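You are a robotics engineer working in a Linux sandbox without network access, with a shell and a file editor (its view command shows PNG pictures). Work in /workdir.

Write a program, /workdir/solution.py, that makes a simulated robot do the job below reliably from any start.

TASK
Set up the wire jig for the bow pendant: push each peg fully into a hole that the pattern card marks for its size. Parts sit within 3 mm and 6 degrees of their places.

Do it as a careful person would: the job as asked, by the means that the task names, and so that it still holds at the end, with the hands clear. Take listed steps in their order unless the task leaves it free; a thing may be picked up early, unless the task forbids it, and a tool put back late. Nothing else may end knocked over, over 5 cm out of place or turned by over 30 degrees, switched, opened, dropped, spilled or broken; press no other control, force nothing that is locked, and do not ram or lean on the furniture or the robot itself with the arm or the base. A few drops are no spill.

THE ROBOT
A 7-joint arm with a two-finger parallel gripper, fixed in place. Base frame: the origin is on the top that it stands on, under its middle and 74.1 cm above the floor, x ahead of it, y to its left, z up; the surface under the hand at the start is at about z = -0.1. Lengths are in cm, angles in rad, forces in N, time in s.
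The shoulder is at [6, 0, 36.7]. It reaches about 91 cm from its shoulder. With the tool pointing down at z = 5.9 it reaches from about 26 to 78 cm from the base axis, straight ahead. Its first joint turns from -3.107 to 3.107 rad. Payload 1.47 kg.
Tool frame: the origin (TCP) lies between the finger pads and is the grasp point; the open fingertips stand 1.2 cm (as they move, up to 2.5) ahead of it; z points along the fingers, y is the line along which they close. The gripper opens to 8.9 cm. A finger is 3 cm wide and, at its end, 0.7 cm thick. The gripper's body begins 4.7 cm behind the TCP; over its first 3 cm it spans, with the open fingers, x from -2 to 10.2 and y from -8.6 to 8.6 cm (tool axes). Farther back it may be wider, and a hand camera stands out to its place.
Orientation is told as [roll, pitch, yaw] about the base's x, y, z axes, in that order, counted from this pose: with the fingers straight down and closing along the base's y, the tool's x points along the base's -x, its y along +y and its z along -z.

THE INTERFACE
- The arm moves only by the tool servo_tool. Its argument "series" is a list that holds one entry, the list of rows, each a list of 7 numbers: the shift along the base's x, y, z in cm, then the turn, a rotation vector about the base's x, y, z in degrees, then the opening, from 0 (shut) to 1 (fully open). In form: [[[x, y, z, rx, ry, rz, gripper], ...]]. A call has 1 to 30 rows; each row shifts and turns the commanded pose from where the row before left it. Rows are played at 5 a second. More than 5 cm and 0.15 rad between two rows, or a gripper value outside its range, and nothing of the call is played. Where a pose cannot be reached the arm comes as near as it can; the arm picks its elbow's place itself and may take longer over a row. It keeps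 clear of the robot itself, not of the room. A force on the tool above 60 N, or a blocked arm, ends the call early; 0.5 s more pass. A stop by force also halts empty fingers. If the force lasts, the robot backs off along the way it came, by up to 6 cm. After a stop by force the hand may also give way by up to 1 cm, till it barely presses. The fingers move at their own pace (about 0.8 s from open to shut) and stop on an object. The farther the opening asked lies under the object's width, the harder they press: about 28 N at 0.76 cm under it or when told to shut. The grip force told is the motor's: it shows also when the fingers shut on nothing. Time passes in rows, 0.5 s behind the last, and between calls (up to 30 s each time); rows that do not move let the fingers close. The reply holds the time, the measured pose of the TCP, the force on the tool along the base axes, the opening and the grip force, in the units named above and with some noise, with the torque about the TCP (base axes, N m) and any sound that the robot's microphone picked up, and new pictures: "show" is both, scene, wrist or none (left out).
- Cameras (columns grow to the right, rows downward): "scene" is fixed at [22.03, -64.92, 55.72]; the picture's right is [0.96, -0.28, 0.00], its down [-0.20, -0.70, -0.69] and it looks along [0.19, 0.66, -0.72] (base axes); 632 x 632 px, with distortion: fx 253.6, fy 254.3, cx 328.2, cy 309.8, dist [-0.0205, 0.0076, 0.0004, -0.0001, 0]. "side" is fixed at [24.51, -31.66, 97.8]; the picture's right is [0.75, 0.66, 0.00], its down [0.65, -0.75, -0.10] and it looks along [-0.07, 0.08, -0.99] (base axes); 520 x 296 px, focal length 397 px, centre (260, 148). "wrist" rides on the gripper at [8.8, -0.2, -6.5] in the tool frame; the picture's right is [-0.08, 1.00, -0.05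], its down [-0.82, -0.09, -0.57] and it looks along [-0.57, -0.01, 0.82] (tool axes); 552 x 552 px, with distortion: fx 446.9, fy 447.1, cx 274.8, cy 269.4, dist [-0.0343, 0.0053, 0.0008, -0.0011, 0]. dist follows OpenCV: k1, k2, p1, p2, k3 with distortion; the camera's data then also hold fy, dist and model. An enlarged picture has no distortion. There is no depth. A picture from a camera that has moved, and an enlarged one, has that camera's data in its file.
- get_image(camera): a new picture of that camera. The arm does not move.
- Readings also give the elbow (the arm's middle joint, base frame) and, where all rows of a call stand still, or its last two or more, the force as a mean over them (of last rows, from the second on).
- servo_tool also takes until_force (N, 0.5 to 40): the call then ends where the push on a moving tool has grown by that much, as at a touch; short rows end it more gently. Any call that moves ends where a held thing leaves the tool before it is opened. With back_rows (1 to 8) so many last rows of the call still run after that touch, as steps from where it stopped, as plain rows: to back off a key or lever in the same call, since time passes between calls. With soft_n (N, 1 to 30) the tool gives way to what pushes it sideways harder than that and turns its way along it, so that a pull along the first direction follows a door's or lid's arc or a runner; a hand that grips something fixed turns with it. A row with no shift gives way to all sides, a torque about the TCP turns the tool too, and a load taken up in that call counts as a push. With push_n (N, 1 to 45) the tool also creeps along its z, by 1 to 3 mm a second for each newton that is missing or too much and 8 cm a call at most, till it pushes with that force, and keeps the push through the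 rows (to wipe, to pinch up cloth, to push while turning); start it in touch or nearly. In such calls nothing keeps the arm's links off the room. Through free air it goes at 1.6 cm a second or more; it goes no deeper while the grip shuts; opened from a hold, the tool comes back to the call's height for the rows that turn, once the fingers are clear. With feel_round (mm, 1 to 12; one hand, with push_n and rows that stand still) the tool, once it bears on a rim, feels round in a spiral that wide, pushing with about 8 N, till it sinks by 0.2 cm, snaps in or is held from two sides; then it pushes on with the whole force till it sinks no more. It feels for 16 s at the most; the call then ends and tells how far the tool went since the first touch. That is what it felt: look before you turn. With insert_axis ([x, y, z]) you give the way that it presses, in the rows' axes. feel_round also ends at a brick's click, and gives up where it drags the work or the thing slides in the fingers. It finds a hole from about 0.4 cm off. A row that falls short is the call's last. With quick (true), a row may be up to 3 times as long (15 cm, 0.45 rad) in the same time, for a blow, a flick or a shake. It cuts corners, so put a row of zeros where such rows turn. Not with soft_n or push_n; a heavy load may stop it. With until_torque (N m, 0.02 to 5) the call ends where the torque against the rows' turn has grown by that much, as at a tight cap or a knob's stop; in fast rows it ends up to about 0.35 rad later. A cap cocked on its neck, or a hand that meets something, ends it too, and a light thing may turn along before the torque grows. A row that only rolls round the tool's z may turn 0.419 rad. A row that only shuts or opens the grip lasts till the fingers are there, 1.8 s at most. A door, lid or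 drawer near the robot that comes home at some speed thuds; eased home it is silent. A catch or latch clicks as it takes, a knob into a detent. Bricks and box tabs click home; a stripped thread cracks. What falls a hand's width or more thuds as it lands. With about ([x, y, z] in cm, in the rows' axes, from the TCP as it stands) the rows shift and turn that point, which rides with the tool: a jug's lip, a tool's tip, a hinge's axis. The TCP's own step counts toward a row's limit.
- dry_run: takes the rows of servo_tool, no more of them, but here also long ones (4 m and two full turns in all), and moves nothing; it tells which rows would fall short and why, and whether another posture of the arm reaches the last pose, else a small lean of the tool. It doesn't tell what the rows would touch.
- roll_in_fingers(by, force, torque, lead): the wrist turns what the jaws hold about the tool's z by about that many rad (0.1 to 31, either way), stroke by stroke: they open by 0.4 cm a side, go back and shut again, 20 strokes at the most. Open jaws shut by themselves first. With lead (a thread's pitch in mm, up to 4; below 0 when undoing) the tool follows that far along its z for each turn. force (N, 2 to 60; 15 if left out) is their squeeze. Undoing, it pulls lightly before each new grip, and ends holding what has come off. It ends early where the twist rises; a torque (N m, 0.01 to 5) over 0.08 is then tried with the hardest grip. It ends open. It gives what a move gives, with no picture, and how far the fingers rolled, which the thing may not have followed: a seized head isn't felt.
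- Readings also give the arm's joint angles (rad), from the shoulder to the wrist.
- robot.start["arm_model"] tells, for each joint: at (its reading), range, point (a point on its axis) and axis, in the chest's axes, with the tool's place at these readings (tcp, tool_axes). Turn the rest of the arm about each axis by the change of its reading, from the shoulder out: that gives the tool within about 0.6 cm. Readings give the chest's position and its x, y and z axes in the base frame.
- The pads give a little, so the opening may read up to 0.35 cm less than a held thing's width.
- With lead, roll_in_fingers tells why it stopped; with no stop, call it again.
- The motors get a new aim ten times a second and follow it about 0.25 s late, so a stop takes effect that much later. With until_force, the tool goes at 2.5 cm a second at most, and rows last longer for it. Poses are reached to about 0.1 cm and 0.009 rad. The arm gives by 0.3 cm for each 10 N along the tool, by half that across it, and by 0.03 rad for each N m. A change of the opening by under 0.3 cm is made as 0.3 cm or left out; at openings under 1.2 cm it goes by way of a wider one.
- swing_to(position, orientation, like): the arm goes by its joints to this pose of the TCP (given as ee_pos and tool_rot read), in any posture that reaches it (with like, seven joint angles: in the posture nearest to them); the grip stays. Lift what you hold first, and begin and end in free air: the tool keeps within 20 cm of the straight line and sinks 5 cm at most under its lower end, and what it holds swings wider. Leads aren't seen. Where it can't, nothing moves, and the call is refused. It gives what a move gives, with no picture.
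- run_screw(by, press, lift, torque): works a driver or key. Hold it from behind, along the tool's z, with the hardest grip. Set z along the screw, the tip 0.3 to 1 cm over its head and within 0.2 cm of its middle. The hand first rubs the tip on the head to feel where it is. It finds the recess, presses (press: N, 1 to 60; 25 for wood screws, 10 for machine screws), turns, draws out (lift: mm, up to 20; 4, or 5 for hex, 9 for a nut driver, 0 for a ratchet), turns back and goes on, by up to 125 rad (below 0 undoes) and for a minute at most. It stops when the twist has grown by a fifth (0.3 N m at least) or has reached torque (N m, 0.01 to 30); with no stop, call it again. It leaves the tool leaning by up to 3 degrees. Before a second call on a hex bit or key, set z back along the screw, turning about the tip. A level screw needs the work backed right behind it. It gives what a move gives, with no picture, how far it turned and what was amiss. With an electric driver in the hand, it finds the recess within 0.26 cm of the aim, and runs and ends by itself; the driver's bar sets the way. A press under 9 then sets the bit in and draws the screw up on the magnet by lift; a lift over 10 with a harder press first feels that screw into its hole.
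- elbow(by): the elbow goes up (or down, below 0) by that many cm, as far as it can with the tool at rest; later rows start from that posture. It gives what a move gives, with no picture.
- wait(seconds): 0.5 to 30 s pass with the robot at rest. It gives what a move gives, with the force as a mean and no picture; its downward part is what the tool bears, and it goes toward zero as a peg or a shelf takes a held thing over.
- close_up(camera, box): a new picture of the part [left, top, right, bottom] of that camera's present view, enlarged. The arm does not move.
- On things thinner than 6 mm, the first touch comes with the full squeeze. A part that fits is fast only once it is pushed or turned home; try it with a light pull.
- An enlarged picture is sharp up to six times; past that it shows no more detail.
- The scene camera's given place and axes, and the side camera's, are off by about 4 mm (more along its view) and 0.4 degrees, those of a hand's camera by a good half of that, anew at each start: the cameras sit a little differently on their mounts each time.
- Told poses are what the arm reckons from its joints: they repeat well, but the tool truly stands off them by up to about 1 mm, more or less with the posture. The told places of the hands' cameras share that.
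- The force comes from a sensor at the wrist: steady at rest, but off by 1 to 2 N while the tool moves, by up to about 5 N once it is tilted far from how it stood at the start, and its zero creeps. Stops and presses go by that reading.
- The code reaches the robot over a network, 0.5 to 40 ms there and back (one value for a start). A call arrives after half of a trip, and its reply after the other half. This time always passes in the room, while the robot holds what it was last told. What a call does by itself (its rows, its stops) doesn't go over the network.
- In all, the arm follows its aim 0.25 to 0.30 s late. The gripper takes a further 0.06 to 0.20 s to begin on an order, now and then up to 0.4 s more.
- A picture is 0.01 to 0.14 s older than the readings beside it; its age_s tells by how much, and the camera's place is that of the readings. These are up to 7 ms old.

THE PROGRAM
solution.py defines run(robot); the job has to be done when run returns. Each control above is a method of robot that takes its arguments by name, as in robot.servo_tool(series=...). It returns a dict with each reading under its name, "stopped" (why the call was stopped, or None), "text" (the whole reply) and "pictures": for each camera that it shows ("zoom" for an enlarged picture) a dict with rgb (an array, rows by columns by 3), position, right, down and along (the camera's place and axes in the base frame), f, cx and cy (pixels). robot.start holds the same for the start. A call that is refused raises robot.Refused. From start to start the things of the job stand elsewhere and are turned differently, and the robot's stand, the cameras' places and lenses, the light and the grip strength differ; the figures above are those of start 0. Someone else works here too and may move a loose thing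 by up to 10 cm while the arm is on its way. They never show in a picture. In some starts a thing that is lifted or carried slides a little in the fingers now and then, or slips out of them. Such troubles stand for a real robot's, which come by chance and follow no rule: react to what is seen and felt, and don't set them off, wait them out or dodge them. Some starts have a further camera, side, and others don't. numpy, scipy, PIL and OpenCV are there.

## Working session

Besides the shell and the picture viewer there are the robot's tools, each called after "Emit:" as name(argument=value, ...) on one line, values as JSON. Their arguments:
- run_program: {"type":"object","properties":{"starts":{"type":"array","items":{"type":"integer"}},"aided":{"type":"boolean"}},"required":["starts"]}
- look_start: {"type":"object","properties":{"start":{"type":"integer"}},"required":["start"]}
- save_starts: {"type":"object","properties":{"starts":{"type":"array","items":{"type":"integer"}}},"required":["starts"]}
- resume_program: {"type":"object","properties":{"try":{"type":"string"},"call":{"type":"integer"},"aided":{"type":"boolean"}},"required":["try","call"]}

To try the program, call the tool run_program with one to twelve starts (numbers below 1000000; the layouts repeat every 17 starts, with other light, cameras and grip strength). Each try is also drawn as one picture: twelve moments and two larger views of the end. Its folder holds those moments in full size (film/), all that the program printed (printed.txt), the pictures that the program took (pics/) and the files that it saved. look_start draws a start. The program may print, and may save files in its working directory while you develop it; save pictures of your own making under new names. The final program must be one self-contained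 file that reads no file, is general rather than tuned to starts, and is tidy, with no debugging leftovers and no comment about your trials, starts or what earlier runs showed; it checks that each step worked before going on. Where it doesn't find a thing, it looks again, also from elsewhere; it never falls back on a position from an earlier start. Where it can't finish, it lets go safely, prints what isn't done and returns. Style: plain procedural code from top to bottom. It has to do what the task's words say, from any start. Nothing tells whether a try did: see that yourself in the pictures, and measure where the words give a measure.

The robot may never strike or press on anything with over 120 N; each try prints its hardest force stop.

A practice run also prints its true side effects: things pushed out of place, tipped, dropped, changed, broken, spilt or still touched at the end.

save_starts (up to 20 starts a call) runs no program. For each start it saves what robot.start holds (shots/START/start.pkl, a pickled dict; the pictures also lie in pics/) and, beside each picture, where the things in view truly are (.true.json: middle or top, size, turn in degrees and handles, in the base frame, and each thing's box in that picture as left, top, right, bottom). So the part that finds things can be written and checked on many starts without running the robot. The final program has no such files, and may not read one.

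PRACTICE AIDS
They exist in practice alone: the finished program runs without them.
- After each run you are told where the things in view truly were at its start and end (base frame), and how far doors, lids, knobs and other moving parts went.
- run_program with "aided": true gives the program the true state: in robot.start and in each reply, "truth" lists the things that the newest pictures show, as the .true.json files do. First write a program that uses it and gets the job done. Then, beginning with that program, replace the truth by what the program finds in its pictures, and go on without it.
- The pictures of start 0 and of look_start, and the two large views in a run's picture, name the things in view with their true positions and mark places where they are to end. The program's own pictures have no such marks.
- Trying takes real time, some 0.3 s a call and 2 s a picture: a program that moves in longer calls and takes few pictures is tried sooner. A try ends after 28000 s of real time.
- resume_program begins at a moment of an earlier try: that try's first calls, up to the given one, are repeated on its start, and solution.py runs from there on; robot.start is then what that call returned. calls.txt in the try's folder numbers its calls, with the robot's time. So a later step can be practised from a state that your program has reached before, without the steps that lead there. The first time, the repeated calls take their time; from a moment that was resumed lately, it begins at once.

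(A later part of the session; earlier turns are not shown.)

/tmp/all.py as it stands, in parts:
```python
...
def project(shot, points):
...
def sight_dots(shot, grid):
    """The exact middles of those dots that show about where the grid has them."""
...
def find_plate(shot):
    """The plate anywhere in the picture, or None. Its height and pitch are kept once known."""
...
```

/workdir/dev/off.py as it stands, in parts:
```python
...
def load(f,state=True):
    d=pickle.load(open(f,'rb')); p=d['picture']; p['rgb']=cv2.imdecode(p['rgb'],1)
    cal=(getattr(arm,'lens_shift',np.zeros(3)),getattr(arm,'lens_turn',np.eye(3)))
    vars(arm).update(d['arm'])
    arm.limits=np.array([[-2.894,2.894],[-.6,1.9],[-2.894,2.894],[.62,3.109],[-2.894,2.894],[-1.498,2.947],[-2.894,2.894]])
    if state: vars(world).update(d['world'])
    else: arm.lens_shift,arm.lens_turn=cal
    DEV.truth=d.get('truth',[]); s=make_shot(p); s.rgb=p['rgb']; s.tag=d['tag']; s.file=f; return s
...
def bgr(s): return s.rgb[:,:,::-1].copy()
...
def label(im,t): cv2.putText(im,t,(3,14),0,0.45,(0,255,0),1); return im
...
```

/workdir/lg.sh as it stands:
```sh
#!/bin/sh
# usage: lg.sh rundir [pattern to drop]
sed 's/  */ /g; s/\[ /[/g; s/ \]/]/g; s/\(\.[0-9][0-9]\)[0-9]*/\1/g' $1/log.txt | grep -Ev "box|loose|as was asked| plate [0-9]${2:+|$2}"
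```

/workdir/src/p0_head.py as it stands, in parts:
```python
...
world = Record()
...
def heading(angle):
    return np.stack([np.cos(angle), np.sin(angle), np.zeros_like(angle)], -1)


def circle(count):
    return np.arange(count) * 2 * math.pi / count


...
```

```bash
cd /workdir && ./lg.sh runs/023_start102 " press | way |left the tool" | cut -c1-170 | head -120
```

```text
[7] calibrated 4 0.27 [0.19 0.13 -0.22] [0.01 -0.28 0.19] [29.57 -13.67 1.47] 0.97
[7] felt True 1.48 1.47 [0.2 0. 0.3]
[7] calibrated 4 0.27 [0.19 0.13 -0.22] [0.01 -0.28 0.19] [29.57 -13.67 1.48] 0.97
[10] survey placed 0 0
[22] PICK 2 [14.49 -32.19 1.01] [-1. 0.1 0.] cost 3.83 seat [-0.6 -0. 2.63] [-0.56 -0. -0.83] [-1.98 0.49 0.1 2.47 1.12 1.01 -2.74]
[23] glimpse 0.84 0.9 [0.06 0. 0.02] 
[23] down [-0.03 -0.03 0.03] 
[23] LOST 1.28 [29.89 -21.08 9.29]
[23] no insertion False
[26] PICK 2 [30.26 -17.69 2.58] [-0.11 0.99 0.] cost 5.06 seat [0. 0. 1.79] [1. -0. 0.] [-0.63 0.06 0. 2.85 0. 0.23 -2.31]
[27] glimpse 0.68 1.0 [0. -0.04 -0.1] 
[27] down [-0.02 -0.01 0.07] 
[27] no insertion False
[27] set down 87 [21.22 -45.58 1.] [-0.86 -0.5 0.] 2.2 0.3
[30] PICK 2 [21.24 -45.62 1.06] [-0.87 -0.5 -0.] cost 2.31 seat [-0.2 0. 2.42] [-0.62 0. -0.79] [-1.67 0.85 0.08 1.71 0.72 1.25 -2.59]
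[31] glimpse 0.86 1.0 [0.04 0. -0.08] 
[31] down [0.04 0. 0.03] 
[32] held 0.61 [-0.01 0. 0. 0.] 0.69 [0.04 0. 0.15 0.08]
[32] over B8 [-1.03 0.21 0.01 2.68 1.28 0.69 0.4]
[32] push 3.5 0.18 [-0.1 0.2 -1.5]
[32] push 6 0.68 [0.5 0.2 -0.9]
[32] PRESSED True -0.12 12 24.48 [-0.05 0.13 -0.26]
[32] PICK 0 [23.56 -0.51 0.54] [-0. -1. 0.] cost 6.4 seat [0.2 -0. 2.14] [1. -0. 0.07] [0.21 0.2 0.04 2.77 2.76 -0.2 -0.95]
[33] glimpse 0.77 1.0 [0. 0. 0.] 
[33] down [0.03 -0.1 -0.09] 
[33] no insertion False
[33] set down 89 [45.12 -45.95 0.51] [-0.87 -0.5 -0.] 2.96 0.5
[36] PICK 0 [45.11 -45.95 0.54] [-0.87 -0.5 0.] cost 3.33 seat [-0.6 -0. 2.84] [-0.56 -0. -0.83] [-1.3 1. 0.13 1.48 0.97 1.14 -2.38]
[37] glimpse 0.85 1.0 [0.04 0.04 -0.08] 
[37] down [-0. -0.01 -0.02] 
[38] held 0.77 [0.01 0.04 0. 0.] 0.78 [0. 0.04 0. 0.05]
[38] over E6 [-1.07 0.09 -0.04 2.81 0.96 0.7 0.35]
[38] push 3.5 0.88 [0.4 0.5 -0.3]
[38] PRESSED True -0.11 12 20.09 [0.01 0.1 -0.07]
[38] PICK 1 [39.36 2.94 0.67] [1. 0.1 0.] cost 6.07 seat [0.2 -0. 2.14] [-1. -0. 0.] [-0.01 0.22 0.09 2.69 0.5 0.28 2.63]
[39] glimpse 0.69 0.91 [0. 0. 0.] 
[39] down [0.03 0.03 -0.12] 
[39] no insertion False
[39] set down 89 [25.01 -49.63 0.7] [1. -0. -0.] 2.71 0.39
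[42] PICK 1 [24.95 -49.61 0.73] [1. 0. 0.] cost 2.88 seat [-0.6 0. 2.49] [-0.56 0. -0.83] [-0.83 1.13 -0.08 1.21 -0.63 1.54 2.52]
[43] glimpse 0.84 1.0 [0. 0. -0.04] 
[43] down [-0.08 0.03 -0.03] 
[44] held 0.61 [0. 0.04 0. 0.] 0.65 [0. 0.02 0. -0.05]
[44] over D3 [-0.45 0.29 -0. 2.5 0.05 0.94 0.03]
[44] push 3.5 0.54 [-0.9 -0.5 0.6]
[44] PRESSED True -0.1 12 21.67 [-0.01 0.37 -0.31]
[44] PICK 2 [34.8 19.42 1.03] [-0.61 0.79 -0.] cost 5.57 seat [-1. 0. 1.93] [-1. -0. 0.07] [0.53 0.23 0.04 2.67 0.24 0.26 1.24]
[45] glimpse 0.77 1.0 [0.04 0.02 0.02] 
[45] down [0.02 -0.05 -0.1] 
[45] no insertion False
[45] set down 88 [17.09 -49.5 1.] [1. -0. -0.] 2.86 0.28
[45] LOST 1.28 [44.72 -4.52 17.26]
[48] survey placed 3 3
[72] PICK 0 [19.53 -38.48 1.74] [0. 0. 1.] cost 1.46 seat [0. -0. 2.77] [0.12 0. -0.99] [-1.3 0.28 0.05 2.5 0.32 0.33 -1.56]
[73] glimpse 0.76 0.84 [-0.02 -0.04 0.] 
[73] down [0.07 0.07 0.04] 
[74] held 0.66 [0.04 0.04 0. 0.] 0.68 [0.03 0.06 0. 0.02]
[74] over D9 [-0.96 0.03 0.18 2.86 0.5 0.21 -1.53]
[74] push 3.5 0.93 [0.3 0.5 0.7]
[74] PRESSED True -0.09 12 24.92 [-0.09 0.09 -0.04]
[74] PICK 1 [26.24 -41.59 1.74] [0. 0. 1.] cost 0.31 seat [-0.6 0. 2.] [0. 0. -1.] [-1.12 0.44 0. 2.25 0. 0.45 0.45]
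[75] glimpse 0.7 1.0 [0. 0. -0.04] 
[75] down [0.01 -0.01 0.04] 
[76] held 0.65 [0.03 0.04 0. 0.] 0.67 [0.01 0.04 -0.15 -0.03]
[76] over D7 [-0.84 0.02 0.13 2.9 0.01 0.22 0.33]
[76] push 3.5 0.48 [0.2 -0.6 -1.2]
[76] PRESSED True -0.09 12 20.03 [-0.2 0.17 -0.5]
[76] PICK 0 [31.65 -41.25 1.74] [0. 0. 1.] cost 0.25 seat [-0.6 0. 2.] [0. 0. -1.] [-1.02 0.49 0. 2.16 0. 0.49 0.55]
[77] glimpse 0.71 1.0 [0. 0. 0.08] 
[77] down [0.03 0.11 -0.] 
[78] held 0.53 [0.07 0.04 0. 0.] 0.54 [0.07 0.04 0. -0.02]
[78] over A3 [-0.34 0.05 0. 2.85 0.02 0.24 0.43]
[78] push 3.5 0.25 [-0.7 -0.1 0.]
[78] push 6 0.25 [-0.6 -0.2 -0.1]
[78] push 6 0.93 [-0.3 0. -0.1]
[78] PRESSED True -0.09 12 23.75 [-0.13 -0.09 -0.03]
[78] PICK 0 [20.85 8.88 2.68] [0. 0. 1.] cost 0.95 seat [1. 0. 2.14] [-0.47 0. -0.88] [0.37 -0.03 0.01 2.89 0.25 0.76 0.15]
[79] glimpse 0.78 0.82 [0.04 0. 0.04] 
[79] down [0.04 -0. -0.03] 
[80] held 0.7 [0.06 0.04 0. 0.] 0.72 [0.07 0.02 0. -0.02]
[80] over D1 [-0.28 0.13 0.04 2.68 -0. 0.82 0.02]
[80] push 3.5 0.64 [0.5 -0.8 -1.6]
[80] PRESSED True -0.1 12 26.53 [-0.05 0.1 -0.13]
[80] PICK 1 [26.39 13.07 1.71] [0. 0. 1.] cost 1.14 seat [-0.6 0. 2.42] [-0.24 0. -0.97] [0.69 0.02 -0.02 2.87 -0.46 0.44 -0.46]
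[81] glimpse 0.7 1.0 [0.04 -0.06 0.] 
[81] down [0.03 0.02 -0.08] 
[82] held 0.62 [0.01 0.04 0. 0.] 0.63 [0.01 0.04 0. -0.02]
[82] over C5 [-0.33 0.07 -0.09 2.78 -0.41 0.48 -0.55]
[82] push 3.5 0.59 [-0.5 0. -1.4]
[82] PRESSED True -0.11 12 23.01 [-0.11 0.07 -0.39]
[82] PICK 0 [40.38 -37.99 1.74] [0. 0. 1.] cost 0.57 seat [0.8 0. 2.] [0. 0. -1.] [-0.82 0.56 0. 2.05 0. 0.54 2.32]
[83] glimpse 0.78 1.0 [0.1 -0.06 0.] 
[83] down [0. -0.04 -0.04] 
[84] held 0.58 [0.03 0.04 0. 0.] 0.63 [0.03 0.02 0. 0.03]
[84] over A7 [-0.55 0.14 -0. 2.73 -0.01 0.27 2.33]
[84] push 3.5 0.14 [-0.3 0.3 -0.6]
[84] push 6 0.86 [-0.1 0.1 0.2]
[84] PRESSED True -0.1 12 21.47 [-0.01 -0.02 -0.05]
[84] PICK 1 [38.8 -40.67 1.74] [0. 0. 1.] cost 0.3 seat [-0.4 -0. 2.] [0. 0. -1.] [-0.9 0.58 0. 2.01 0. 0.56 0.41]
[85] glimpse 0.72 1.0 [0. 0. 0.] 
[85] down [-0.03 0.05 0.04] 
[86] held 0.71 [0. 0.04 0. 0.] 0.71 [0. 0.04 0. 0.]
[86] over A5 [-0.46 0.09 0. 2.8 -0.02 0.26 0.34]
[86] push 3.5 0.9 [-0.3 0.2 0.]
[86] PRESSED True -0.11 12 22.66 [-0.09 0.01 -0.08]
[86] PICK 0 [22.23 12.4 1.74] [0. 0. 1.] cost 1.65 seat [0. 0. 2.56] [-0.36 0. -0.93] [0.85 -0.01 -0.01 2.91 -0.46 0.57 -0.31]
[87] glimpse 0.68 1.0 [0. 0.08 0.04] 
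[87] down [0.02 -0.01 -0.07] 
[88] held 0.68 [0. 0.04 0. 0.] 0.68 [0. 0.04 0.15 -0.02]
[88] over E4 [-0.37 -0.05 0.04 2.92 -0.68 0.53 -0.49]
[88] push 3.5 0.19 [-0.5 0.3 -0.1]
[88] push 6 0.92 [0. -0.2 0.]
[88] PRESSED True -0.08 12 22.96 [-0.05 0.06 -0.04]
[91] survey placed 11 11
[118] survey placed 11 11
[145] survey placed 11 11
[172] survey placed 11 11
[199] survey placed 11 11
[226] survey placed 11 11
[253] survey placed 11 11
```

```bash
cd /workdir && for f in runs/0{1,2}*_start*/log.txt; do grep -n "LOST" $f | while IFS=: read n rest; do echo "== $f"; awk -v n=$n 'NR<n && /PICK/ {p=$0; w=""} NR<n && / way /{w=$0} NR==n {print substr(p,1,150); if (w!="") print w; print} NR>n && /loose|survey/ && c<1 {print; c++}' $f; done; done | sed 's/  */ /g; s/\[ /[/g; s/ \]/]/g; s/array//g' | cut -c1-150
```

```text
== runs/010_start0/log.txt
[65] PICK 0 [40.46 -38.04 1.82] [0. 0. 1.] cost 0.45 seat [1. 0. 2.] [0. 0. -1.] [-0.82 0.56 0. 2.04 -0. 0.55 2.32]
[66] LOST 0.4 [35.79 -19.19 9.66]
[69] survey placed 5 5
== runs/010_start0/log.txt
[97] PICK 0 [41.96 14.02 1.83] [0. 0. 1.] cost 0.01 seat [0. 0. 2.] [0. 0. -1.] [0.37 0.27 -0. 2.55 -0. 0.32 -1.72]
[98] way [([41., 13., 12.]), ([34., -18., 9.])]
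[98] LOST 0.4 [36.95 -13.92 9.81]
[101] survey placed 6 6
== runs/010_start0/log.txt
[113] PICK 0 [39.85 -14.56 0.58] [0.94 -0.35 -0.] cost 5.81 seat [0. -0. 2.3] [-1. 0. 0.] [-0.5 0.28 0.07 2.58 0.42 0.33 2.66]
[114] LOST 0.32 [39.69 -14.98 7.9]
[117] loose 0 [41.57 -10.23 0.57] [-0.42 0.91 -0.] 0.81 3.0
== runs/010_start0/log.txt
[121] PICK 0 [25.21 -49.72 0.58] [1. 0. 0.] cost 2.91 seat [-0.6 0. 2.8] [-0.62 0. -0.79] [-0.84 1.07 -0.07 1.27 -0.6 1.48 2.52]
[122] way [([25., -51., 11.]), ([24., -13., 12.]), ([24., -13., 9.])]
[125] LOST 0.4 [24.42 -13.22 5.27]
[128] survey placed 6 6
== runs/010_start0/log.txt
[143] PICK 0 [25.77 -11.05 2.86] [-0. 0. 1.] cost 0.52 seat [0. -0. 2.3] [-0.24 0. -0.97] [-0.54 -0.04 -0. 2.88 0.11 0.54 0.14]
[144] LOST 0.29 [26.1 -11.44 10.06]
[147] loose 0 [25.56 -11.19 2.83] [0.11 0.16 0.98] 0.71 2.95
== runs/010_start0/log.txt
[158] PICK 0 [21.32 -49.59 0.55] [1. 0. 0.] cost 3.11 seat [-0.8 0. 2.8] [-0.5 0. -0.87] [-0.85 1.11 -0.08 1.28 -0.69 1.54 2.54]
[159] way [([22., -48., 11.]), ([34., -10., 13.]), ([34., -11., 10.])]
[161] LOST 0.4 [34.25 -11.55 5.84]
[164] survey placed 6 6
== runs/013_start0/log.txt
[30] PICK 0 [23.44 -0.8 0.62] [0.03 -1. -0.] cost 6.48 seat [0.6 -0. 2.3] [1. -0. 0.07] [0.21 0.19 0.04 2.77 2.77 -0.21 -0.99]
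[31] way [([23., -1., 11.]), ([22., -45., 11.]), ([22., -45., 8.])]
[31] LOST 0.4 [22.67 -1.31 10.81]
[34] loose 0 [22.14 0.09 0.53] [0.25 -0.97 0.] 0.73 2.78
== runs/013_start0/log.txt
[38] PICK 0 [21.23 -45.56 0.53] [-0.87 -0.5 0.] cost 3.07 seat [-0.8 -0. 2.7] [-0.5 0. -0.87] [-1.72 0.94 0.09 1.61 0.75 1.39 -2.62]
[39] way [([21., -47., 11.]), ([27., -15., 12.]), ([27., -16., 9.])]
[39] LOST 0.4 [27.67 -17.09 12.24]
[42] loose 0 [25.35 -14.86 2.1] [0.13 0.99 0.] 0.72 3.0
== runs/013_start0/log.txt
[64] PICK 0 [34.14 -9.46 2.89] [0. 0. 1.] cost 0.07 seat [0. 0. 2.] [0. 0. -1.] [-0.32 0.03 0. 2.86 -0. 0.25 -2.42]
[65] LOST 0.43 [34.17 -9.41 9.86]
[71] survey placed 2 1
== runs/013_start0/log.txt
[150] PICK 0 [33.68 -18.14 2.2] [0.92 -0.38 -0.] cost 6.53 seat [-1.6 -0. 2.2] [1. -0. 0.] [-0.57 0.16 0. 2.69 -0. 0.29 -0.18]
[151] LOST 0.32 [35.16 -18.84 9.4]
[154] loose 0 [33.67 -18.23 2.1] [0.92 -0.38 0.] 0.76 3.0
== runs/013_start0/log.txt
[154] PICK 0 [40.46 -38.04 1.83] [0. 0. 1.] cost 0.55 seat [1. 0. 2.] [0. 0. -1.] [-0.82 0.56 0. 2.04 -0. 0.55 2.32]
[155] way [([40., -38., 13.]), ([36., -10., 12.]), ([35., -10., 9.])]
[155] LOST 0.32 [41.36 -26.51 13.46]
[158] loose 0 [40.85 -24.68 0.53] [-0.03 1. 0.] 0.76 3.0
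== runs/013_start5/log.txt
[25] PICK 0 [63.72 15.97 -0.04] [-0.04 -1. -0.] cost 3.1 seat [-0.8 0. 2.8] [-0.56 -0. -0.83] [-0.18 0.94 0.16 1.62 1.09 1.01 -2.43]
[25] way [([65., 17., 16.]), ([64., 14., 7.])]
[26] LOST 0.23 [63.57 14.04 7.2]
[29] loose 0 [63.73 15.5 0.02] [-0.06 -1. -0.] 0.74 3.0
== runs/014_start5/log.txt

[1] LOST 0.32 [53.75 24.1 4.85]
== runs/019_start4/log.txt
[32] PICK 0 [31.03 -14.31 1.61] [0. 0. 1.] cost 0.17 seat [-0.2 0. 2.07] [0. 0. -1.] [-0.53 0.07 0. 2.88 0. 0.19 1.05]
[33] way [([20., -29., 12.]), ([20., -28., 9.])]
[34] LOST 0.29 [20.53 -28.2 6.94]
[40] survey placed 2 1
== runs/019_start6/log.txt
[33] PICK 2 [66.54 10.69 1.43] [0. 0. 1.] cost 0.05 seat [0. 0. 2.] [0. 0. -1.] [0.17 0.82 0. 1.58 0. 0.75 -0.09]
[34] way [([65., 12., 11.]), ([47., 24., 9.])]
[34] LOST 1.33 [47.02 24. 9.26]
[37] loose 2 [39.37 29.05 0.64] [1. 0.07 0.] 0.72 3.0
== runs/020_start0/log.txt
[30] PICK 0 [25.06 -49.71 0.57] [1. 0. -0.] cost 3.29 seat [-0.6 0. 2.77] [-0.56 0. -0.83] [-0.83 1.14 -0.08 1.19 -0.63 1.55 2.52]
[30] way [([22., -51., 17.]), ([27., -50., 8.])]
[31] LOST 0.32 [27.03 -49.77 7.65]
[34] loose 0 [23.02 -49.92 0.57] [1. 0. -0.] 0.78 3.0
== runs/020_start0/log.txt
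[58] PICK 0 [19.59 -38.52 1.84] [-0. 0. 1.] cost 1.8 seat [-0. -0. 2.77] [0.24 0. -0.97] [-1.38 0.29 0.1 2.5 0.63 0.36 -1.88]
[59] way [([34., -18., 13.]), ([34., -18., 10.])]
[60] LOST 0.4 [35.05 -16.77 6.48]
[63] loose 0 [33.78 -18.02 3.2] [0. 0. 1.] 0.75 2.95
== runs/020_start12/log.txt
[24] PICK 0 [38.4 -10.63 0.29] [1. -0.06 0.] cost 5.47 seat [0.2 0. 2.07] [-1. -0. 0.] [-0.32 0.24 0. 2.69 -0. 0.21 2.89]
[25] way [([39., -12., 10.]), ([3., -41., 10.]), ([2., -40., 7.])]
[25] LOST 0.43 [27.73 -30.98 10.4]
[28] loose 0 [27.64 -33.94 1.82] [1. -0.1 0.] 0.67 3.0
== runs/023_start102/log.txt
[22] PICK 2 [14.49 -32.19 1.01] [-1. 0.1 0.] cost 3.83 seat [-0.6 -0. 2.63] [-0.56 -0. -0.83] [-1.98 0.49 0.1 2.47 1.12 1.01 -2.74]
[23] REFUSED it found no way there; nothing moved [-1.09 0.18 0.11 2.7 1.25 0.61 0.46] [-1.91 0.31 0.02 2.57 1.06 1. -2.65]
[23] LOST 1.28 [29.89 -21.08 9.29]
[26] loose 2 [30.26 -17.69 2.58] [-0.11 0.99 0.] 0.62 3.0
== runs/023_start102/log.txt
[44] PICK 2 [34.8 19.42 1.03] [-0.61 0.79 -0.] cost 5.57 seat [-1. 0. 1.93] [-1. -0. 0.07] [0.53 0.23 0.04 2.67 0.24 0.26 1.24]
[45] way [([36., 18., 18.]), ([13., -46., 14.]), ([16., -50., 8.])]
[45] LOST 1.28 [44.72 -4.52 17.26]
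[48] survey placed 3 3
== runs/023_start108/log.txt
[48] PICK 1 [24.92 13.56 1.42] [0. 0. 1.] cost 0.64 seat [0.6 -0. 2.21] [-0.24 0. -0.97] [0.58 0.01 -0.01 2.89 0.3 0.46 0.29]
[49] way [([26., 14., 12.]), ([53., 22., 9.])]
[49] LOST 0.81 [37.91 18.96 12.3]
[52] loose 1 [39.04 18.28 0.36] [0.97 0.23 -0.] 0.74 3.0
```

```bash
cd /workdir && ./lg.sh runs/023_start107 " press | way |left the tool|glimpse| down |PRESSED True" | cut -c1-130 | tail -n +45 | head -90
```

```text
[66] push 6 0.17 [0.7 0.6 0.1]
[66] PICK 0 [33.03 29.9 1.25] [-0. 0. 1.] cost 0.21 seat [0.4 0. 2.07] [0. 0. -1.] [0.83 0.33 0. 2.48 0. 0.34 -2.31]
[68] held 0.67 [0.03 0. 0. 0.] 0.7 [0.03 -0.02 0.15 0.03]
[68] over A7 [0.57 0.45 0.03 2.24 -0.04 0.45 -2.24]
[68] push 3.5 0.17 [0.4 0.3 0.7]
[68] push 6 0.21 [0.7 0.3 0.1]
[68] push 6 0.21 [0.4 0.1 0.7]
[68] PICK 1 [28.05 39.89 1.09] [-0. 0. 1.] cost 1.02 seat [1. -0. 2.14] [-0.12 0. -0.99] [1.04 0.42 0.03 2.36 0.17 0.26 2.47]
[70] held 0.6 [-0.01 0. 0. 0.] 0.63 [0. -0.02 0. 0.]
[70] over A5 [0.54 0.49 0.02 2.19 0.21 0.38 2.19]
[70] push 3.5 0.22 [0. 0.2 0.7]
[70] push 6 0.22 [0.1 0.1 0.6]
[70] push 6 0.22 [0.2 0.3 0.5]
[70] PICK 2 [74.52 24.3 1.22] [-0. 0. 1.] cost 0.58 seat [-0.8 0. 2.14] [0.12 0. -0.99] [0.35 1.2 -0.01 0.88 -0.04 0.94 0.37]
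[72] held 0.59 [-0.01 0. 0. 0.] 0.65 [0. 0. -0.15 0.02]
[72] over B2 [0.52 0.62 0. 1.96 -0.08 0.45 0.34]
[72] push 3.5 0.09 [0.5 -0.1 0.7]
[72] push 6 0.09 [0.5 -0.1 0.8]
[72] push 6 0.09 [0.4 -0.1 0.7]
[72] push 3.5 -0.05 [0.3 -0.1 0.6]
[73] held 0.53 [0.01 0. 0. 0.] 0.6 [0.01 -0.02 -0.15 -0.02]
[73] ON PLATE -0.06 
[73] push 3.5 0.2 [0.4 -0.3 0.8]
[73] push 6 0.2 [0.3 -0.1 0.7]
[73] push 6 0.2 [0.3 -0.1 0.7]
[73] PICK 2 [34.58 36.95 0.49] [1. 0.03 0.] cost 5.04 seat [0. 0. 1.72] [1. -0. 0.] [0.91 0.49 0. 2.24 0. 0.41 0.88]
[74] no insertion False
[77] PICK 2 [47.89 18.57 0.52] [0.85 -0.52 0.] cost 2.75 seat [-0.4 0. 2.35] [-0.56 0. -0.83] [0.07 1.03 0.06 1.4 0.5 1.56 -2.7]
[79] held 0.77 [0. 0. 0. 0.] 0.81 [0.01 0. 0.15 -0.03]
[79] over B8 [0.99 0.6 -0.08 2.01 -0.66 0.9 -0.66]
[79] push 3.5 0.18 [2.5 -1.5 1.3]
[79] push 6 0.18 [2.1 -1.3 1.5]
[79] push 6 0.2 [2.3 -0.8 1.]
[82] survey placed 9 9
[109] survey placed 9 9
[133] PICK 1 [63.03 39.38 1.22] [0. 0. 1.] cost 0.14 seat [0. 0. 2.07] [0. 0. -1.] [0.6 1.12 0. 1.02 0. 1. 1.13]
[135] held 0.68 [0. 0. 0. 0.] 0.72 [-0.01 0.02 0.15 0.03]
[135] over D3 [0.61 0.68 -0.01 1.81 0.02 0.66 1.12]
[135] push 3.5 0.13 [0.7 0.1 0.5]
[135] push 6 0.13 [1.4 0. 0.7]
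[135] push 6 0.13 [1.6 0.2 0.6]
[135] push 3.5 -0.05 [0.1 0.2 0.4]
[136] held 0.63 [0. 0. 0. 0.] 0.69 [-0.01 0.02 0.15 0.03]
[136] ON PLATE -0.05 
[136] push 3.5 0.17 [0.2 0. 0.6]
[136] push 6 0.18 [0.2 0. 0.5]
[136] push 6 0.18 [0.3 -0.1 0.4]
[139] survey placed 10 10
[166] survey placed 10 10
[193] survey placed 10 10
[220] survey placed 10 10
[244] PICK 0 [20.54 26.66 1.15] [0. 0. 1.] cost 0.34 seat [0.6 -0. 2.07] [0. 0. -1.] [1.09 0.12 -0. 2.84 -0. 0.18 1.09]
[246] held 0.62 [0. 0. 0. 0.] 0.63 [0.01 -0.02 0. 0.03]
[246] over D9 [0.78 0.46 -0. 2.21 0. 0.47 1.03]
[246] push 3.5 0.13 [0.5 0.7 0.6]
[246] push 6 0.13 [0.9 0.5 0.7]
[246] push 6 0.13 [1.3 0.7 0.7]
[246] push 3.5 -0.05 [-0.1 0.6 0.7]
[247] held 0.66 [-0.01 0. 0. 0.] 0.68 [0. -0.02 0. 0.03]
[247] ON PLATE -0.06 
[247] push 3.5 0.17 [0. 0.4 0.5]
[247] push 6 0.17 [-0.3 0.5 0.8]
[247] push 6 0.17 [-0.4 0.5 0.6]
[250] SEATED? 1 [-0.01] 3.0
[250] SEATED? 0 [0.09] 2.92
[250] SEATED? 0 [0.04] 2.91
[250] SEATED? 1 [0.] 3.0
[250] SEATED? 0 [0.05] 2.91
[250] SEATED? 0 [0.11] 2.93
[250] SEATED? 2 [-0.01] 3.0
[250] SEATED? 2 [-0.02] 3.0
[250] SEATED? 1 [0.04] 3.0
[250] SEATED? 0 [0.07] 2.87
[250] SEATED? 1 [0.06] 3.0
[250] survey placed 0 0
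[274] PICK 0 [52.47 26.23 1.82] [0. 0. 1.] cost 0.09 seat [0. 0. 2.07] [0. 0. -1.] [0.51 0.59 0. 1.98 0. 0.57 -0.53]
[276] held 0.63 [0.01 -0.04 0. 0.] 0.68 [0.01 -0.02 0. 0.02]
[276] over E6 [0.53 0.62 0.01 1.93 -0.01 0.59 -0.49]
[276] push 3.5 -0.61 [-0.2 0.1 1.4]
[276] push 3.5 -0.63 [-0.6 0.5 1.5]
[277] held 0.59 [0. 0.04 0. 0.] 0.67 [-0.01 0.02 0. 0.05]
[277] ON PLATE -0.65 
[277] push 3.5 0.01 [-0.4 0. 1.]
[277] push 3.5 0.0 [-0.5 0. 0.9]
[277] push 3.5 0.0 [-0.1 0.3 0.9]
[277] push 3.5 0.0 [-0.1 0.4 0.8]
[277] push 3.5 0.02 [-0.6 0.2 0.6]
[277] push 3.5 -0.0 [-0.6 -0.1 0.9]
[278] held 0.5 [-0.01 0. 0. 0.] 0.65 [-0.15 -0.02 -0.35 0.15]
[278] ON PLATE -0.26 
```

```bash
cd /workdir && export OMP_NUM_THREADS=1 OPENBLAS_NUM_THREADS=1 && cat mont.py; sed 's/  */ /g; s/\[ /[/g; s/ \]/]/g' runs/023_start107/log.txt | grep -E "survey|loose|boxes|calib|felt|PICK" | cut -c1-110 | head -70; cat > /tmp/t1.py <<'E'
exec(open('/workdir/dev/off.py').read())
d='/workdir/runs/023_start107/k/'
ims=[label(bgr(load(d+'%03d.pkl'%i)),str(i)) for i in (247,248,249,11,12,13,14,15,16)]
cv2.imwrite('/workdir/m.png',np.vstack([np.hstack(ims[i:i+3]) for i in (0,3,6)]))
E
python3 /tmp/t1.py
```

```text
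import sys,cv2,numpy as np
def mont(ims,cols,out='m.png',size=None):
    if size: ims=[cv2.resize(i,(size,size),interpolation=cv2.INTER_AREA if size<i.shape[0] else cv2.INTER_CUBIC) for i in ims]
    ims=list(ims)
    while len(ims)%cols: ims.append(ims[0]*0)
    cv2.imwrite(out,np.vstack([np.hstack(ims[i:i+cols]) for i in range(0,len(ims),cols)]))
if __name__=='__main__':
    mont([cv2.imread(f) for f in sys.argv[3:]],int(sys.argv[1]),size=int(sys.argv[2]))
[7] calibrated 4 0.5 [0.1 0.58 0.1] [0.05 -0.11 0.16] [48.68 30.56 1.54] 0.92
[7] felt True 0.91 1.54 [0.1 -0.2 0.5]
[7] calibrated 4 0.51 [0.16 0.27 0.62] [0.06 -0.12 0.18] [48.68 30.56 0.91] 0.92
[10] survey placed 0 0
[22] boxes [array([68.68, 27.99, 0.15]), array([26.69, 29.89, 0.06]), array([10.97, 34.14, 0.36])]
[22] loose 2 [74.51 24.3 1.22] [-0. 0. 1.] 0.6 5.0
[22] loose 0 [20.54 26.58 1.12] [0. 0. 1.] 0.58 4.0
[22] loose 2 [34.57 37.01 0.42] [1. 0.03 -0.] 0.57 6.16
[22] loose 1 [28.05 39.89 1.09] [-0. 0. 1.] 0.56 5.36
[22] loose 0 [63.44 15.96 -0.04] [-0.04 -1. 0.] 0.65 2.77
[22] loose 1 [35.11 34.6 0.07] [0.99 -0.11 0.] 0.53 5.0
[22] loose 0 [33.15 29.93 1.13] [0. 0. 1.] 0.58 3.56
[34] boxes [array([68.69, 27.97, 0.16]), array([26.72, 29.88, 0.06]), array([11.02, 34.02, 0.58])]
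[34] loose 2 [74.52 24.3 1.22] [-0. 0. 1.] 0.61 7.0
[34] loose 2 [34.58 37.02 0.42] [1. 0.03 -0.] 0.56 7.23
[34] loose 0 [63.41 15.97 -0.07] [-0.04 -1. 0.] 0.66 4.78
[34] loose 1 [28.05 39.89 1.09] [-0. 0. 1.] 0.56 5.4
[34] loose 1 [77.06 20.26 0.14] [1. 0. 0.] 0.54 8.0
[34] PICK 0 [63.41 15.97 -0.07] [-0.04 -1. 0.] cost 4.04 seat [-0.8 -0. 2.77] [-0.56 0. -0.83] [-0.18 0.93 0.1
[36] PICK 2 [34.58 37.02 0.42] [1. 0.03 -0.] cost 3.05 seat [-0.4 0. 2.42] [-0.62 -0. -0.79] [0.61 1.03 0.05 1
[40] loose 2 [34.58 36.95 0.49] [1. 0.03 0.] 0.83 3.0
[40] loose 0 [33.03 29.9 1.25] [-0. 0. 1.] 0.71 3.0
[40] loose 1 [35.08 34.56 0.17] [1. -0.1 -0.] 0.73 3.0
[40] PICK 1 [35.08 34.56 0.17] [1. -0.1 -0.] cost 8.64 seat [-0. 0.41 1.86] [-0. 1. 0.] [0.88 0.45 0. 2.31 0. 
[44] loose 0 [62.07 23.46 1.25] [0. 0. 1.] 0.69 2.0
[44] loose 0 [63.31 27.49 1.13] [0. 0. 1.] 0.63 1.69
[44] loose 1 [51.76 18.22 0.2] [0.5 -0.87 0.] 0.72 3.0
[44] PICK 1 [51.76 18.22 0.2] [0.5 -0.87 0.] cost 3.14 seat [-0.6 -0. 2.56] [-0.56 -0. -0.83] [-0.07 0.91 0.09
[49] loose 1 [76.99 20.23 0.14] [1. 0. 0.] 0.75 3.0
[49] PICK 1 [76.99 20.23 0.14] [1. 0. 0.] cost 5.26 seat [-0. -0. 2.14] [0.99 -0. 0.14] [0.29 1.23 -0.01 0.89 
[53] loose 1 [55.65 17.86 0.2] [0.5 -0.87 -0.] 0.71 3.0
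[53] PICK 1 [55.65 17.86 0.2] [0.5 -0.87 -0.] cost 3.14 seat [-0.6 -0. 2.56] [-0.56 -0. -0.83] [-0.08 1.01 0.0
[58] loose 0 [63.31 27.65 1.22] [0. -0. 1.] 0.71 3.0
[58] PICK 0 [63.31 27.65 1.22] [0. -0. 1.] cost 1.19 seat [1. -0. 2.14] [-0.12 0. -0.99] [0.43 0.94 0.01 1.32 
[64] loose 0 [62.1 23.56 1.23] [0. 0. 1.] 0.73 3.0
[64] PICK 0 [62.1 23.56 1.23] [0. 0. 1.] cost 0.24 seat [-0.6 -0. 2.07] [0. 0. -1.] [0.4 0.79 0. 1.64 0. 0.72 
[66] PICK 0 [33.03 29.9 1.25] [-0. 0. 1.] cost 0.21 seat [0.4 0. 2.07] [0. 0. -1.] [0.83 0.33 0. 2.48 0. 0.34 
[68] PICK 1 [28.05 39.89 1.09] [-0. 0. 1.] cost 1.02 seat [1. -0. 2.14] [-0.12 0. -0.99] [1.04 0.42 0.03 2.36 
[70] PICK 2 [74.52 24.3 1.22] [-0. 0. 1.] cost 0.58 seat [-0.8 0. 2.14] [0.12 0. -0.99] [0.35 1.2 -0.01 0.88 -
[73] PICK 2 [34.58 36.95 0.49] [1. 0.03 0.] cost 5.04 seat [0. 0. 1.72] [1. -0. 0.] [0.91 0.49 0. 2.24 0. 0.41
[77] loose 2 [47.89 18.57 0.52] [0.85 -0.52 0.] 0.84 3.0
[77] PICK 2 [47.89 18.57 0.52] [0.85 -0.52 0.] cost 2.75 seat [-0.4 0. 2.35] [-0.56 0. -0.83] [0.07 1.03 0.06 
[82] survey placed 9 9
[94] boxes [array([68.6 , 27.92, 0.24]), array([26.7 , 29.89, 0.18]), array([11.1 , 34.05, 0.51])]
[94] loose 0 [20.48 26.51 1.16] [0. 0. 1.] 0.53 4.8
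[106] boxes [array([68.65, 27.93, 0.23]), array([26.79, 29.86, 0.04]), array([11.08, 34. , 0.51])]
[109] survey placed 9 9
[121] boxes [array([68.62, 27.94, 0.23]), array([26.7 , 29.74, 0.19]), array([11.08, 34.01, 0.52])]
[121] loose 0 [20.48 26.51 1.16] [0. 0. 1.] 0.55 5.0
[121] loose 1 [63.03 39.39 1.22] [0. 0. 1.] 0.64 4.0
[133] boxes [array([68.63, 27.91, 0.23]), array([26.69, 29.93, 0.19]), array([11.05, 33.99, 0.54])]
[133] loose 1 [63.03 39.38 1.22] [0. 0. 1.] 0.58 5.0
[133] PICK 1 [63.03 39.38 1.22] [0. 0. 1.] cost 0.14 seat [0. 0. 2.07] [0. 0. -1.] [0.6 1.12 0. 1.02 0. 1. 1.1
[139] survey placed 10 10
[151] boxes [array([68.61, 27.99, 0.21]), array([26.68, 29.91, 0.1]), array([10.96, 34.13, 0.41])]
[151] loose 0 [20.6 26.59 1.12] [0. 0. 1.] 0.55 4.0
[163] boxes [array([68.63, 27.98, 0.17]), array([26.69, 29.8 , 0.14])]
[166] survey placed 10 10
[178] boxes [array([68.63, 27.9 , 0.24]), array([26.68, 29.87, 0.21]), array([11.09, 34.05, 0.61])]
[178] loose 0 [20.48 26.51 1.16] [0. 0. 1.] 0.59 5.38
[190] boxes [array([68.62, 27.9 , 0.23]), array([26.76, 29.86, 0.15]), array([11.07, 34.02, 0.54])]
[193] survey placed 10 10
[205] boxes [array([68.74, 27.97, 0.16]), array([26.75, 29.91, 0.05]), array([11.04, 34.16, 0.51])]
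[205] loose 0 [20.55 26.62 1.15] [0. 0. 1.] 0.58 4.82
[217] boxes [array([68.76, 27.95, 0.17]), array([26.78, 29.91, 0.01]), array([11.07, 34.04, 0.57])]
[220] survey placed 10 10
[232] boxes [array([68.75, 27.95, 0.16]), array([26.67, 29.93, 0.09]), array([11.04, 34.18, 0.47])]
[232] loose 0 [20.54 26.66 1.15] [0. 0. 1.] 0.58 4.82
[244] boxes [array([68.75, 27.98, 0.18]), array([26.71, 29.9 , 0.12]), array([11. , 34.16, 0.47])]
[244] loose 0 [20.54 26.66 1.15] [0. 0. 1.] 0.58 4.82
```

View /workdir/m.png

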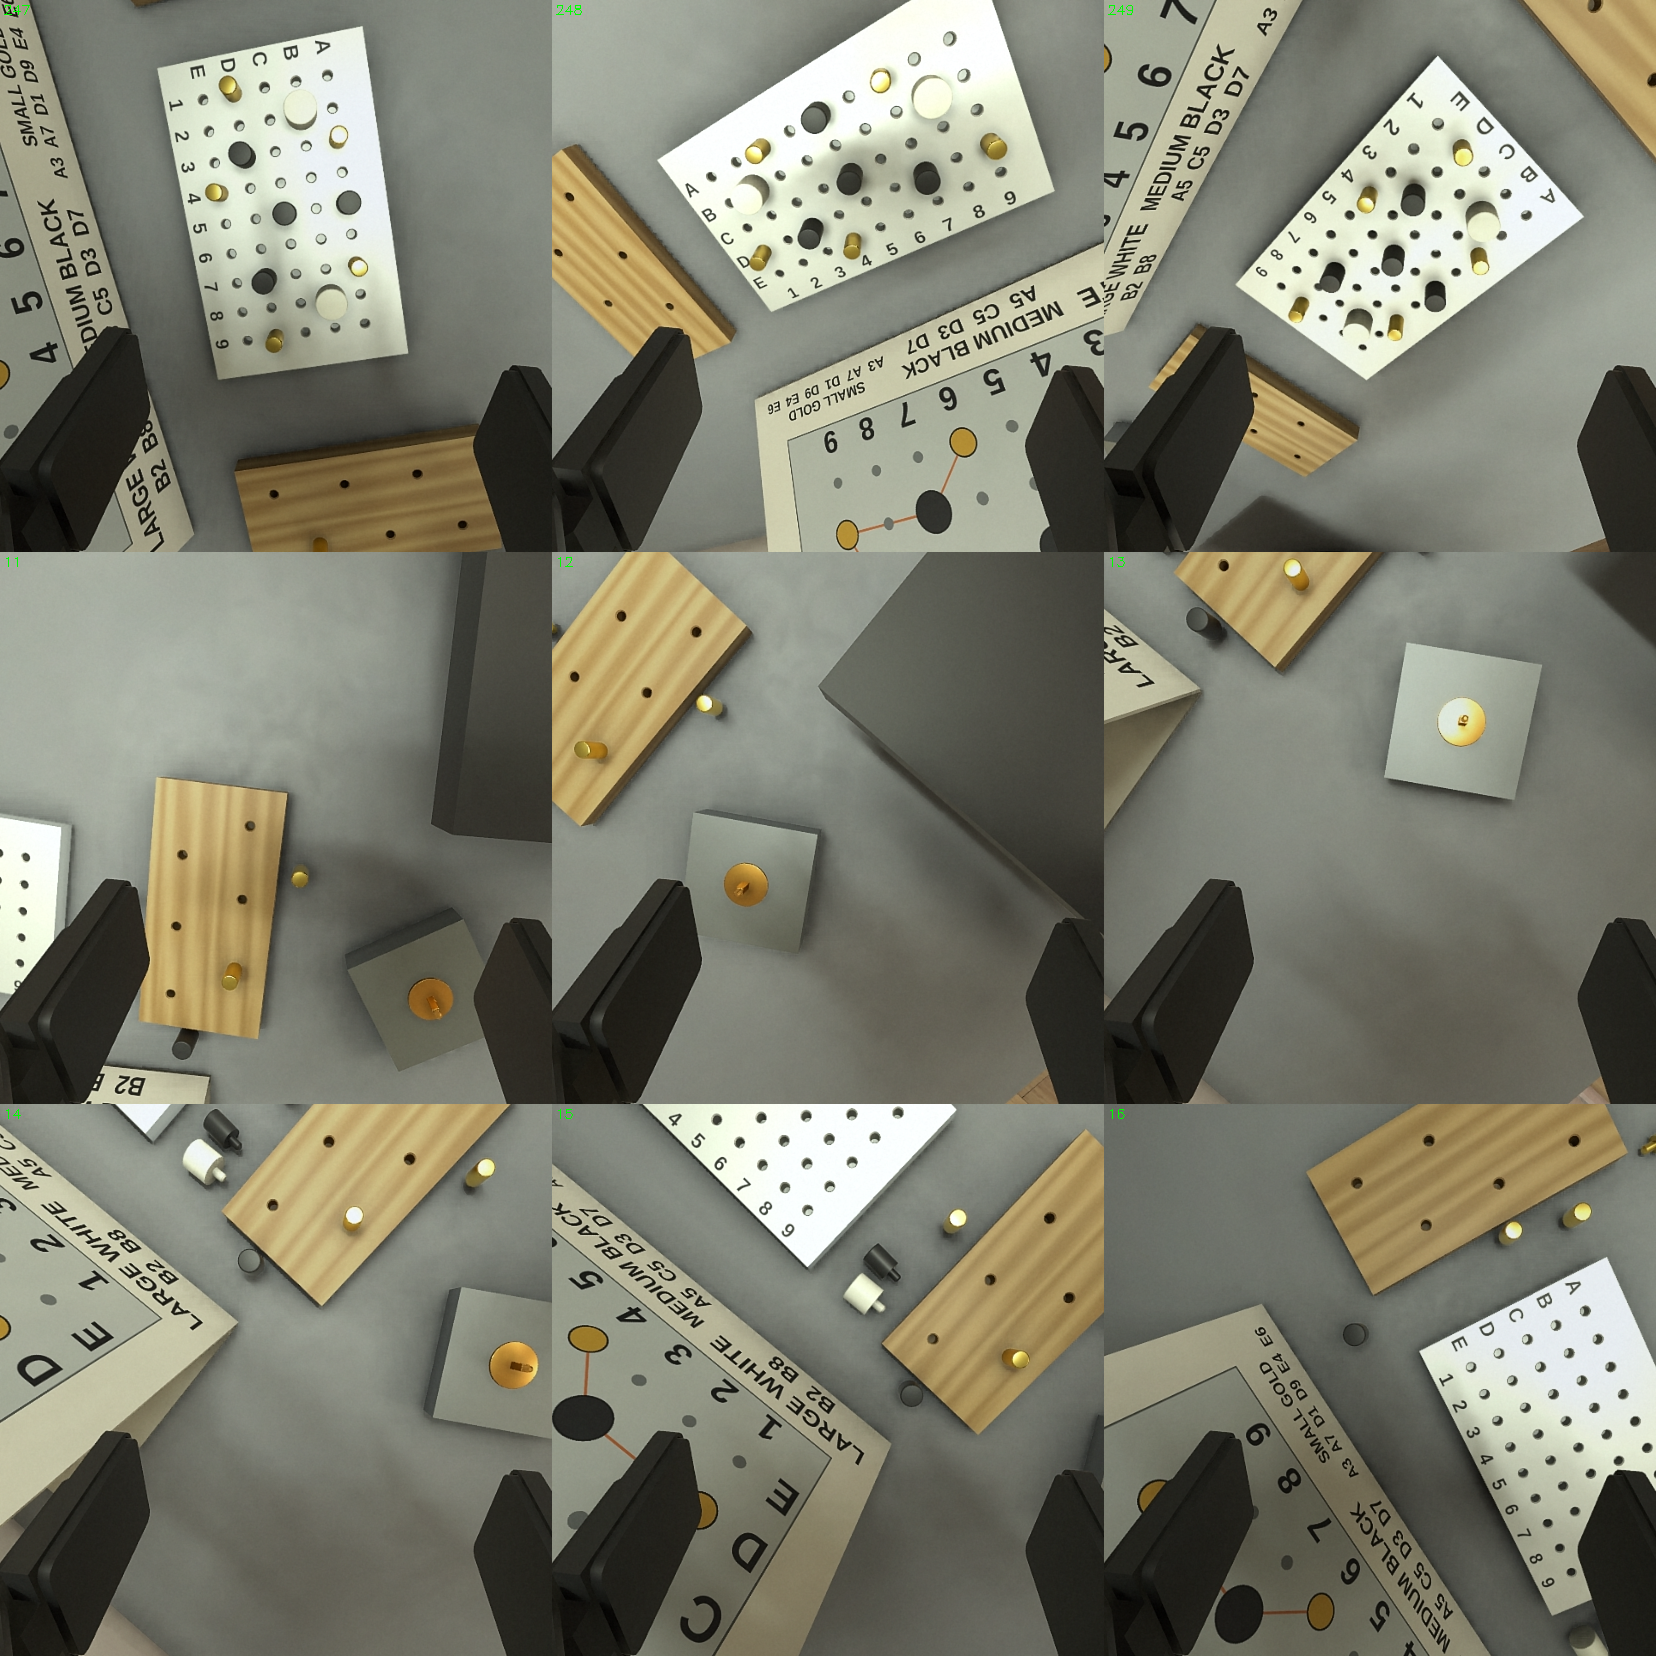

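```bash
cd /workdir && export OMP_NUM_THREADS=1 OPENBLAS_NUM_THREADS=1 && for d in runs/019_* runs/020_* runs/023_*; do echo $d $(grep -E "calibrated" $d/log.txt | sed 's/  */ /g; s/\[ /[/g; s/ \]/]/g; s/calibrated//; s/^\[[0-9]*\]//'); done | cut -c6-190; cat > /tmp/t1.py <<'E'
exec(open('/workdir/dev/off.py').read())
d='/workdir/runs/023_start107/k/'
s=load(d+'247.pkl'); print(world.plate.middle,world.plate.yaw); p=find_plate(s); print(p.middle,p.yaw)
load(d+'010.pkl'); rows=[]
for i in (3,4,5,6,7):
    s=load(d+'%03d.pkl'%i,False); _,good,px=sight_dots(s,world.plate); ims=[]
    for h,q in list(zip(np.flatnonzero(good),px))[::4][:9]:
        c=project(s,world.plate.holes[h]); k=6;R=12; M=np.array([[k,0,k*(R-c[0])],[0,k,k*(R-c[1])]])
        im=cv2.warpAffine(bgr(s),M,(2*R*k,2*R*k),flags=cv2.INTER_CUBIC)
        for pp in project(s,world.plate.holes[h]+0.36*heading(circle(16)))*k+M[:,2]: cv2.circle(im,tuple(int(round(v)) for v in pp),1,(0,0,255),-1)
        cv2.circle(im,tuple(int(round(v)) for v in q*k+M[:,2]),2,(0,255,0),-1); cv2.circle(im,(R*k,R*k),1,(0,0,255),-1); ims.append(im)
    while len(ims)<9: ims.append(ims[0]*0)
    rows.append(np.hstack(ims))
cv2.imwrite('/workdir/m.png',np.vstack(rows))
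E
python3 /tmp/t1.py
```

```text
019_start3 4 0.38 [-0.02 0.19 -0.05] [-0.06 0.21 0.01] [31.51 -14.87 0.83] 0.98 4 0.39 [-0.02 0.2 -0.05] [-0.05 0.21 0.01] [31.51 -14.87 0.84] 0.98
019_start4 4 0.28 [0.04 -0.19 -0.12] [-0.2 -0.11 0.16] [24.72 -30.03 1.2] 0.94 4 0.27 [0.04 -0.09 -0.23] [-0.19 -0.1 0.17] [24.72 -30.03 1.36] 0.94
019_start5 4 0.33 [0.03 0.11 0.11] [-0.12 0.21 -0.27] [48.57 30.47 0.9] 0.93 4 0.33 [0.03 0.11 0.13] [-0.11 0.21 -0.29] [48.58 30.47 0.9] 0.93
019_start6 4 0.32 [0.25 -0.17 -0.06] [-0.01 0.36 -0.25] [53.02 21.84 0.63] 0.96 4 0.34 [0.24 0.13 -0.36] [-0.01 0.36 -0.24] [53.02 21.84 1.08] 0.96
019_start7 4 0.36 [0.21 -0.16 -0.1] [-0.34 0.06 -0.04] [31.46 -35.68 0.61] 0.93 4 0.41 [0.21 -0.16 -0.09] [-0.34 0.05 -0.08] [31.46 -35.68 0.62] 0.93
019_start8 4 0.48 [0.14 -0.11 -0.23] [-0.07 0.41 -0.12] [25.65 34.09 0.81] 0.94 4 0.5 [0.14 -0.08 -0.28] [-0.04 0.41 -0.17] [25.65 34.09 0.83] 0.95
020_start0 4 0.33 [0.31 0.13 -0.21] [0.14 0.24 -0.29] [29.61 -13.69 1.27] 0.97 4 0.35 [0.32 0.18 -0.54] [-0.04 0.23 -0.24] [29.61 -13.69 1.49] 0.98
020_start10 4 0.27 [0.12 -0.12 -0.09] [-0.12 0.11 0.03] [31.51 -27.37 0.5] 0.95 4 0.27 [0.12 0.07 -0.35] [-0.13 0.11 0.03] [31.51 -27.37 0.83] 0.95
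020_start11 4 0.26 [0.07 0.27 -0.1] [-0.04 0.13 -0.06] [29.32 -14.19 1.11] 0.96 4 0.26 [0.07 0.28 -0.13] [-0.05 0.13 -0.06] [29.32 -14.19 1.14] 0.97
020_start12 4 0.25 [0.22 0.09 0.01] [-0.18 0.15 0.1] [27.96 -28.69 1.22] 1.01 4 0.25 [0.22 0.1 -0.01] [-0.18 0.15 0.1] [27.96 -28.69 1.24] 1.01
020_start13 4 0.4 [-0.06 0.36 0.06] [0.06 0.03 0.14] [33.15 -32.62 1.53] 0.96 4 0.4 [-0.05 0.27 0.21] [0.06 0.02 0.15] [33.15 -32.62 1.35] 0.96
020_start14 4 0.32 [0.19 0.09 0.08] [-0.26 0.27 -0.06] [27.79 -21.04 0.93] 1.0 4 0.35 [0.19 0. 0.23] [-0.25 0.27 -0.11] [27.79 -21.04 0.73] 1.01
020_start15 4 0.49 [0.14 0.21 0.08] [-0.19 0.06 0.11] [14.07 -32.09 0.9] 0.95 4 0.49 [0.14 0.19 0.1] [-0.19 0.06 0.11] [14.07 -32.09 0.87] 0.95
020_start16 4 0.29 [0.03 -0.31 0.17] [0.07 0.25 -0.24] [22.43 -19.37 1.14] 1.02 4 0.49 [0.13 -0.29 0.27] [0.07 0.02 -0.15] [22.43 -19.38 1.21] 1.01
023_start100 4 0.33 [0.11 -0.17 0.04] [0.05 0.14 -0.03] [14.03 -32.02 0.82] 0.95 4 0.35 [0.1 -0.13 0.02] [0.09 0.14 -0.02] [14.02 -32.02 0.88] 0.95
023_start101 4 0.25 [-0.03 -0.08 -0.33] [-0.17 0.05 -0.08] [22.46 -19.33 1.17] 1.02 4 0.29 [-0.04 -0.06 -0.3] [-0.15 0.06 -0.06] [22.46 -19.34 1.19] 1.02
023_start102 4 0.27 [0.19 0.13 -0.22] [0.01 -0.28 0.19] [29.57 -13.67 1.47] 0.97 4 0.27 [0.19 0.13 -0.22] [0.01 -0.28 0.19] [29.57 -13.67 1.48] 0.97
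023_start103 4 0.35 [0.2 -0. 0.02] [0.04 -0.07 0.16] [54.59 20.42 0.47] 1.01 4 0.36 [0.18 0.24 -0.3] [0.03 -0.06 0.15] [54.59 20.42 0.91] 1.01
023_start104 4 0.29 [0.1 0.02 -0.] [-0.18 0.08 0.04] [27.93 -21.81 1.41] 0.99 4 0.29 [0.11 0.04 -0.04] [-0.19 0.08 0.04] [27.93 -21.81 1.46] 0.99
023_start105 4 0.29 [0.18 -0.22 -0.35] [-0.02 -0.02 -0.01] [31.56 -14.85 0.85] 0.98 4 0.32 [0.18 -0.17 -0.37] [0.02 -0.02 -0.02] [31.57 -14.85 0.91] 0.98
023_start106 4 0.33 [0.2 -0.06 -0.1] [0.02 0.24 0.04] [24.74 -30.01 1.25] 0.94 4 0.33 [0.2 -0.01 -0.18] [0.02 0.24 0.04] [24.74 -30.01 1.34] 0.94
023_start107 4 0.5 [0.1 0.58 0.1] [0.05 -0.11 0.16] [48.68 30.56 1.54] 0.92 4 0.51 [0.16 0.27 0.62] [0.06 -0.12 0.18] [48.68 30.56 0.91] 0.92
023_start108 4 0.32 [0.21 0.34 0.1] [0.15 0.56 0.01] [53.09 21.87 1.31] 0.96 4 0.32 [0.22 0.23 0.26] [0.15 0.56 0.01] [53.09 21.87 1.1] 0.96
023_start109 4 0.4 [-0.02 0.12 0.03] [-0.19 0.16 -0.13] [31.51 -35.64 0.59] 0.93 4 0.4 [-0.02 0.12 0.05] [-0.18 0.16 -0.2] [31.51 -35.64 0.58] 0.93
[48.48 30.46  0.91] -9.516982445398401
[50.8  32.5   0.91] -12.644790131292703
```

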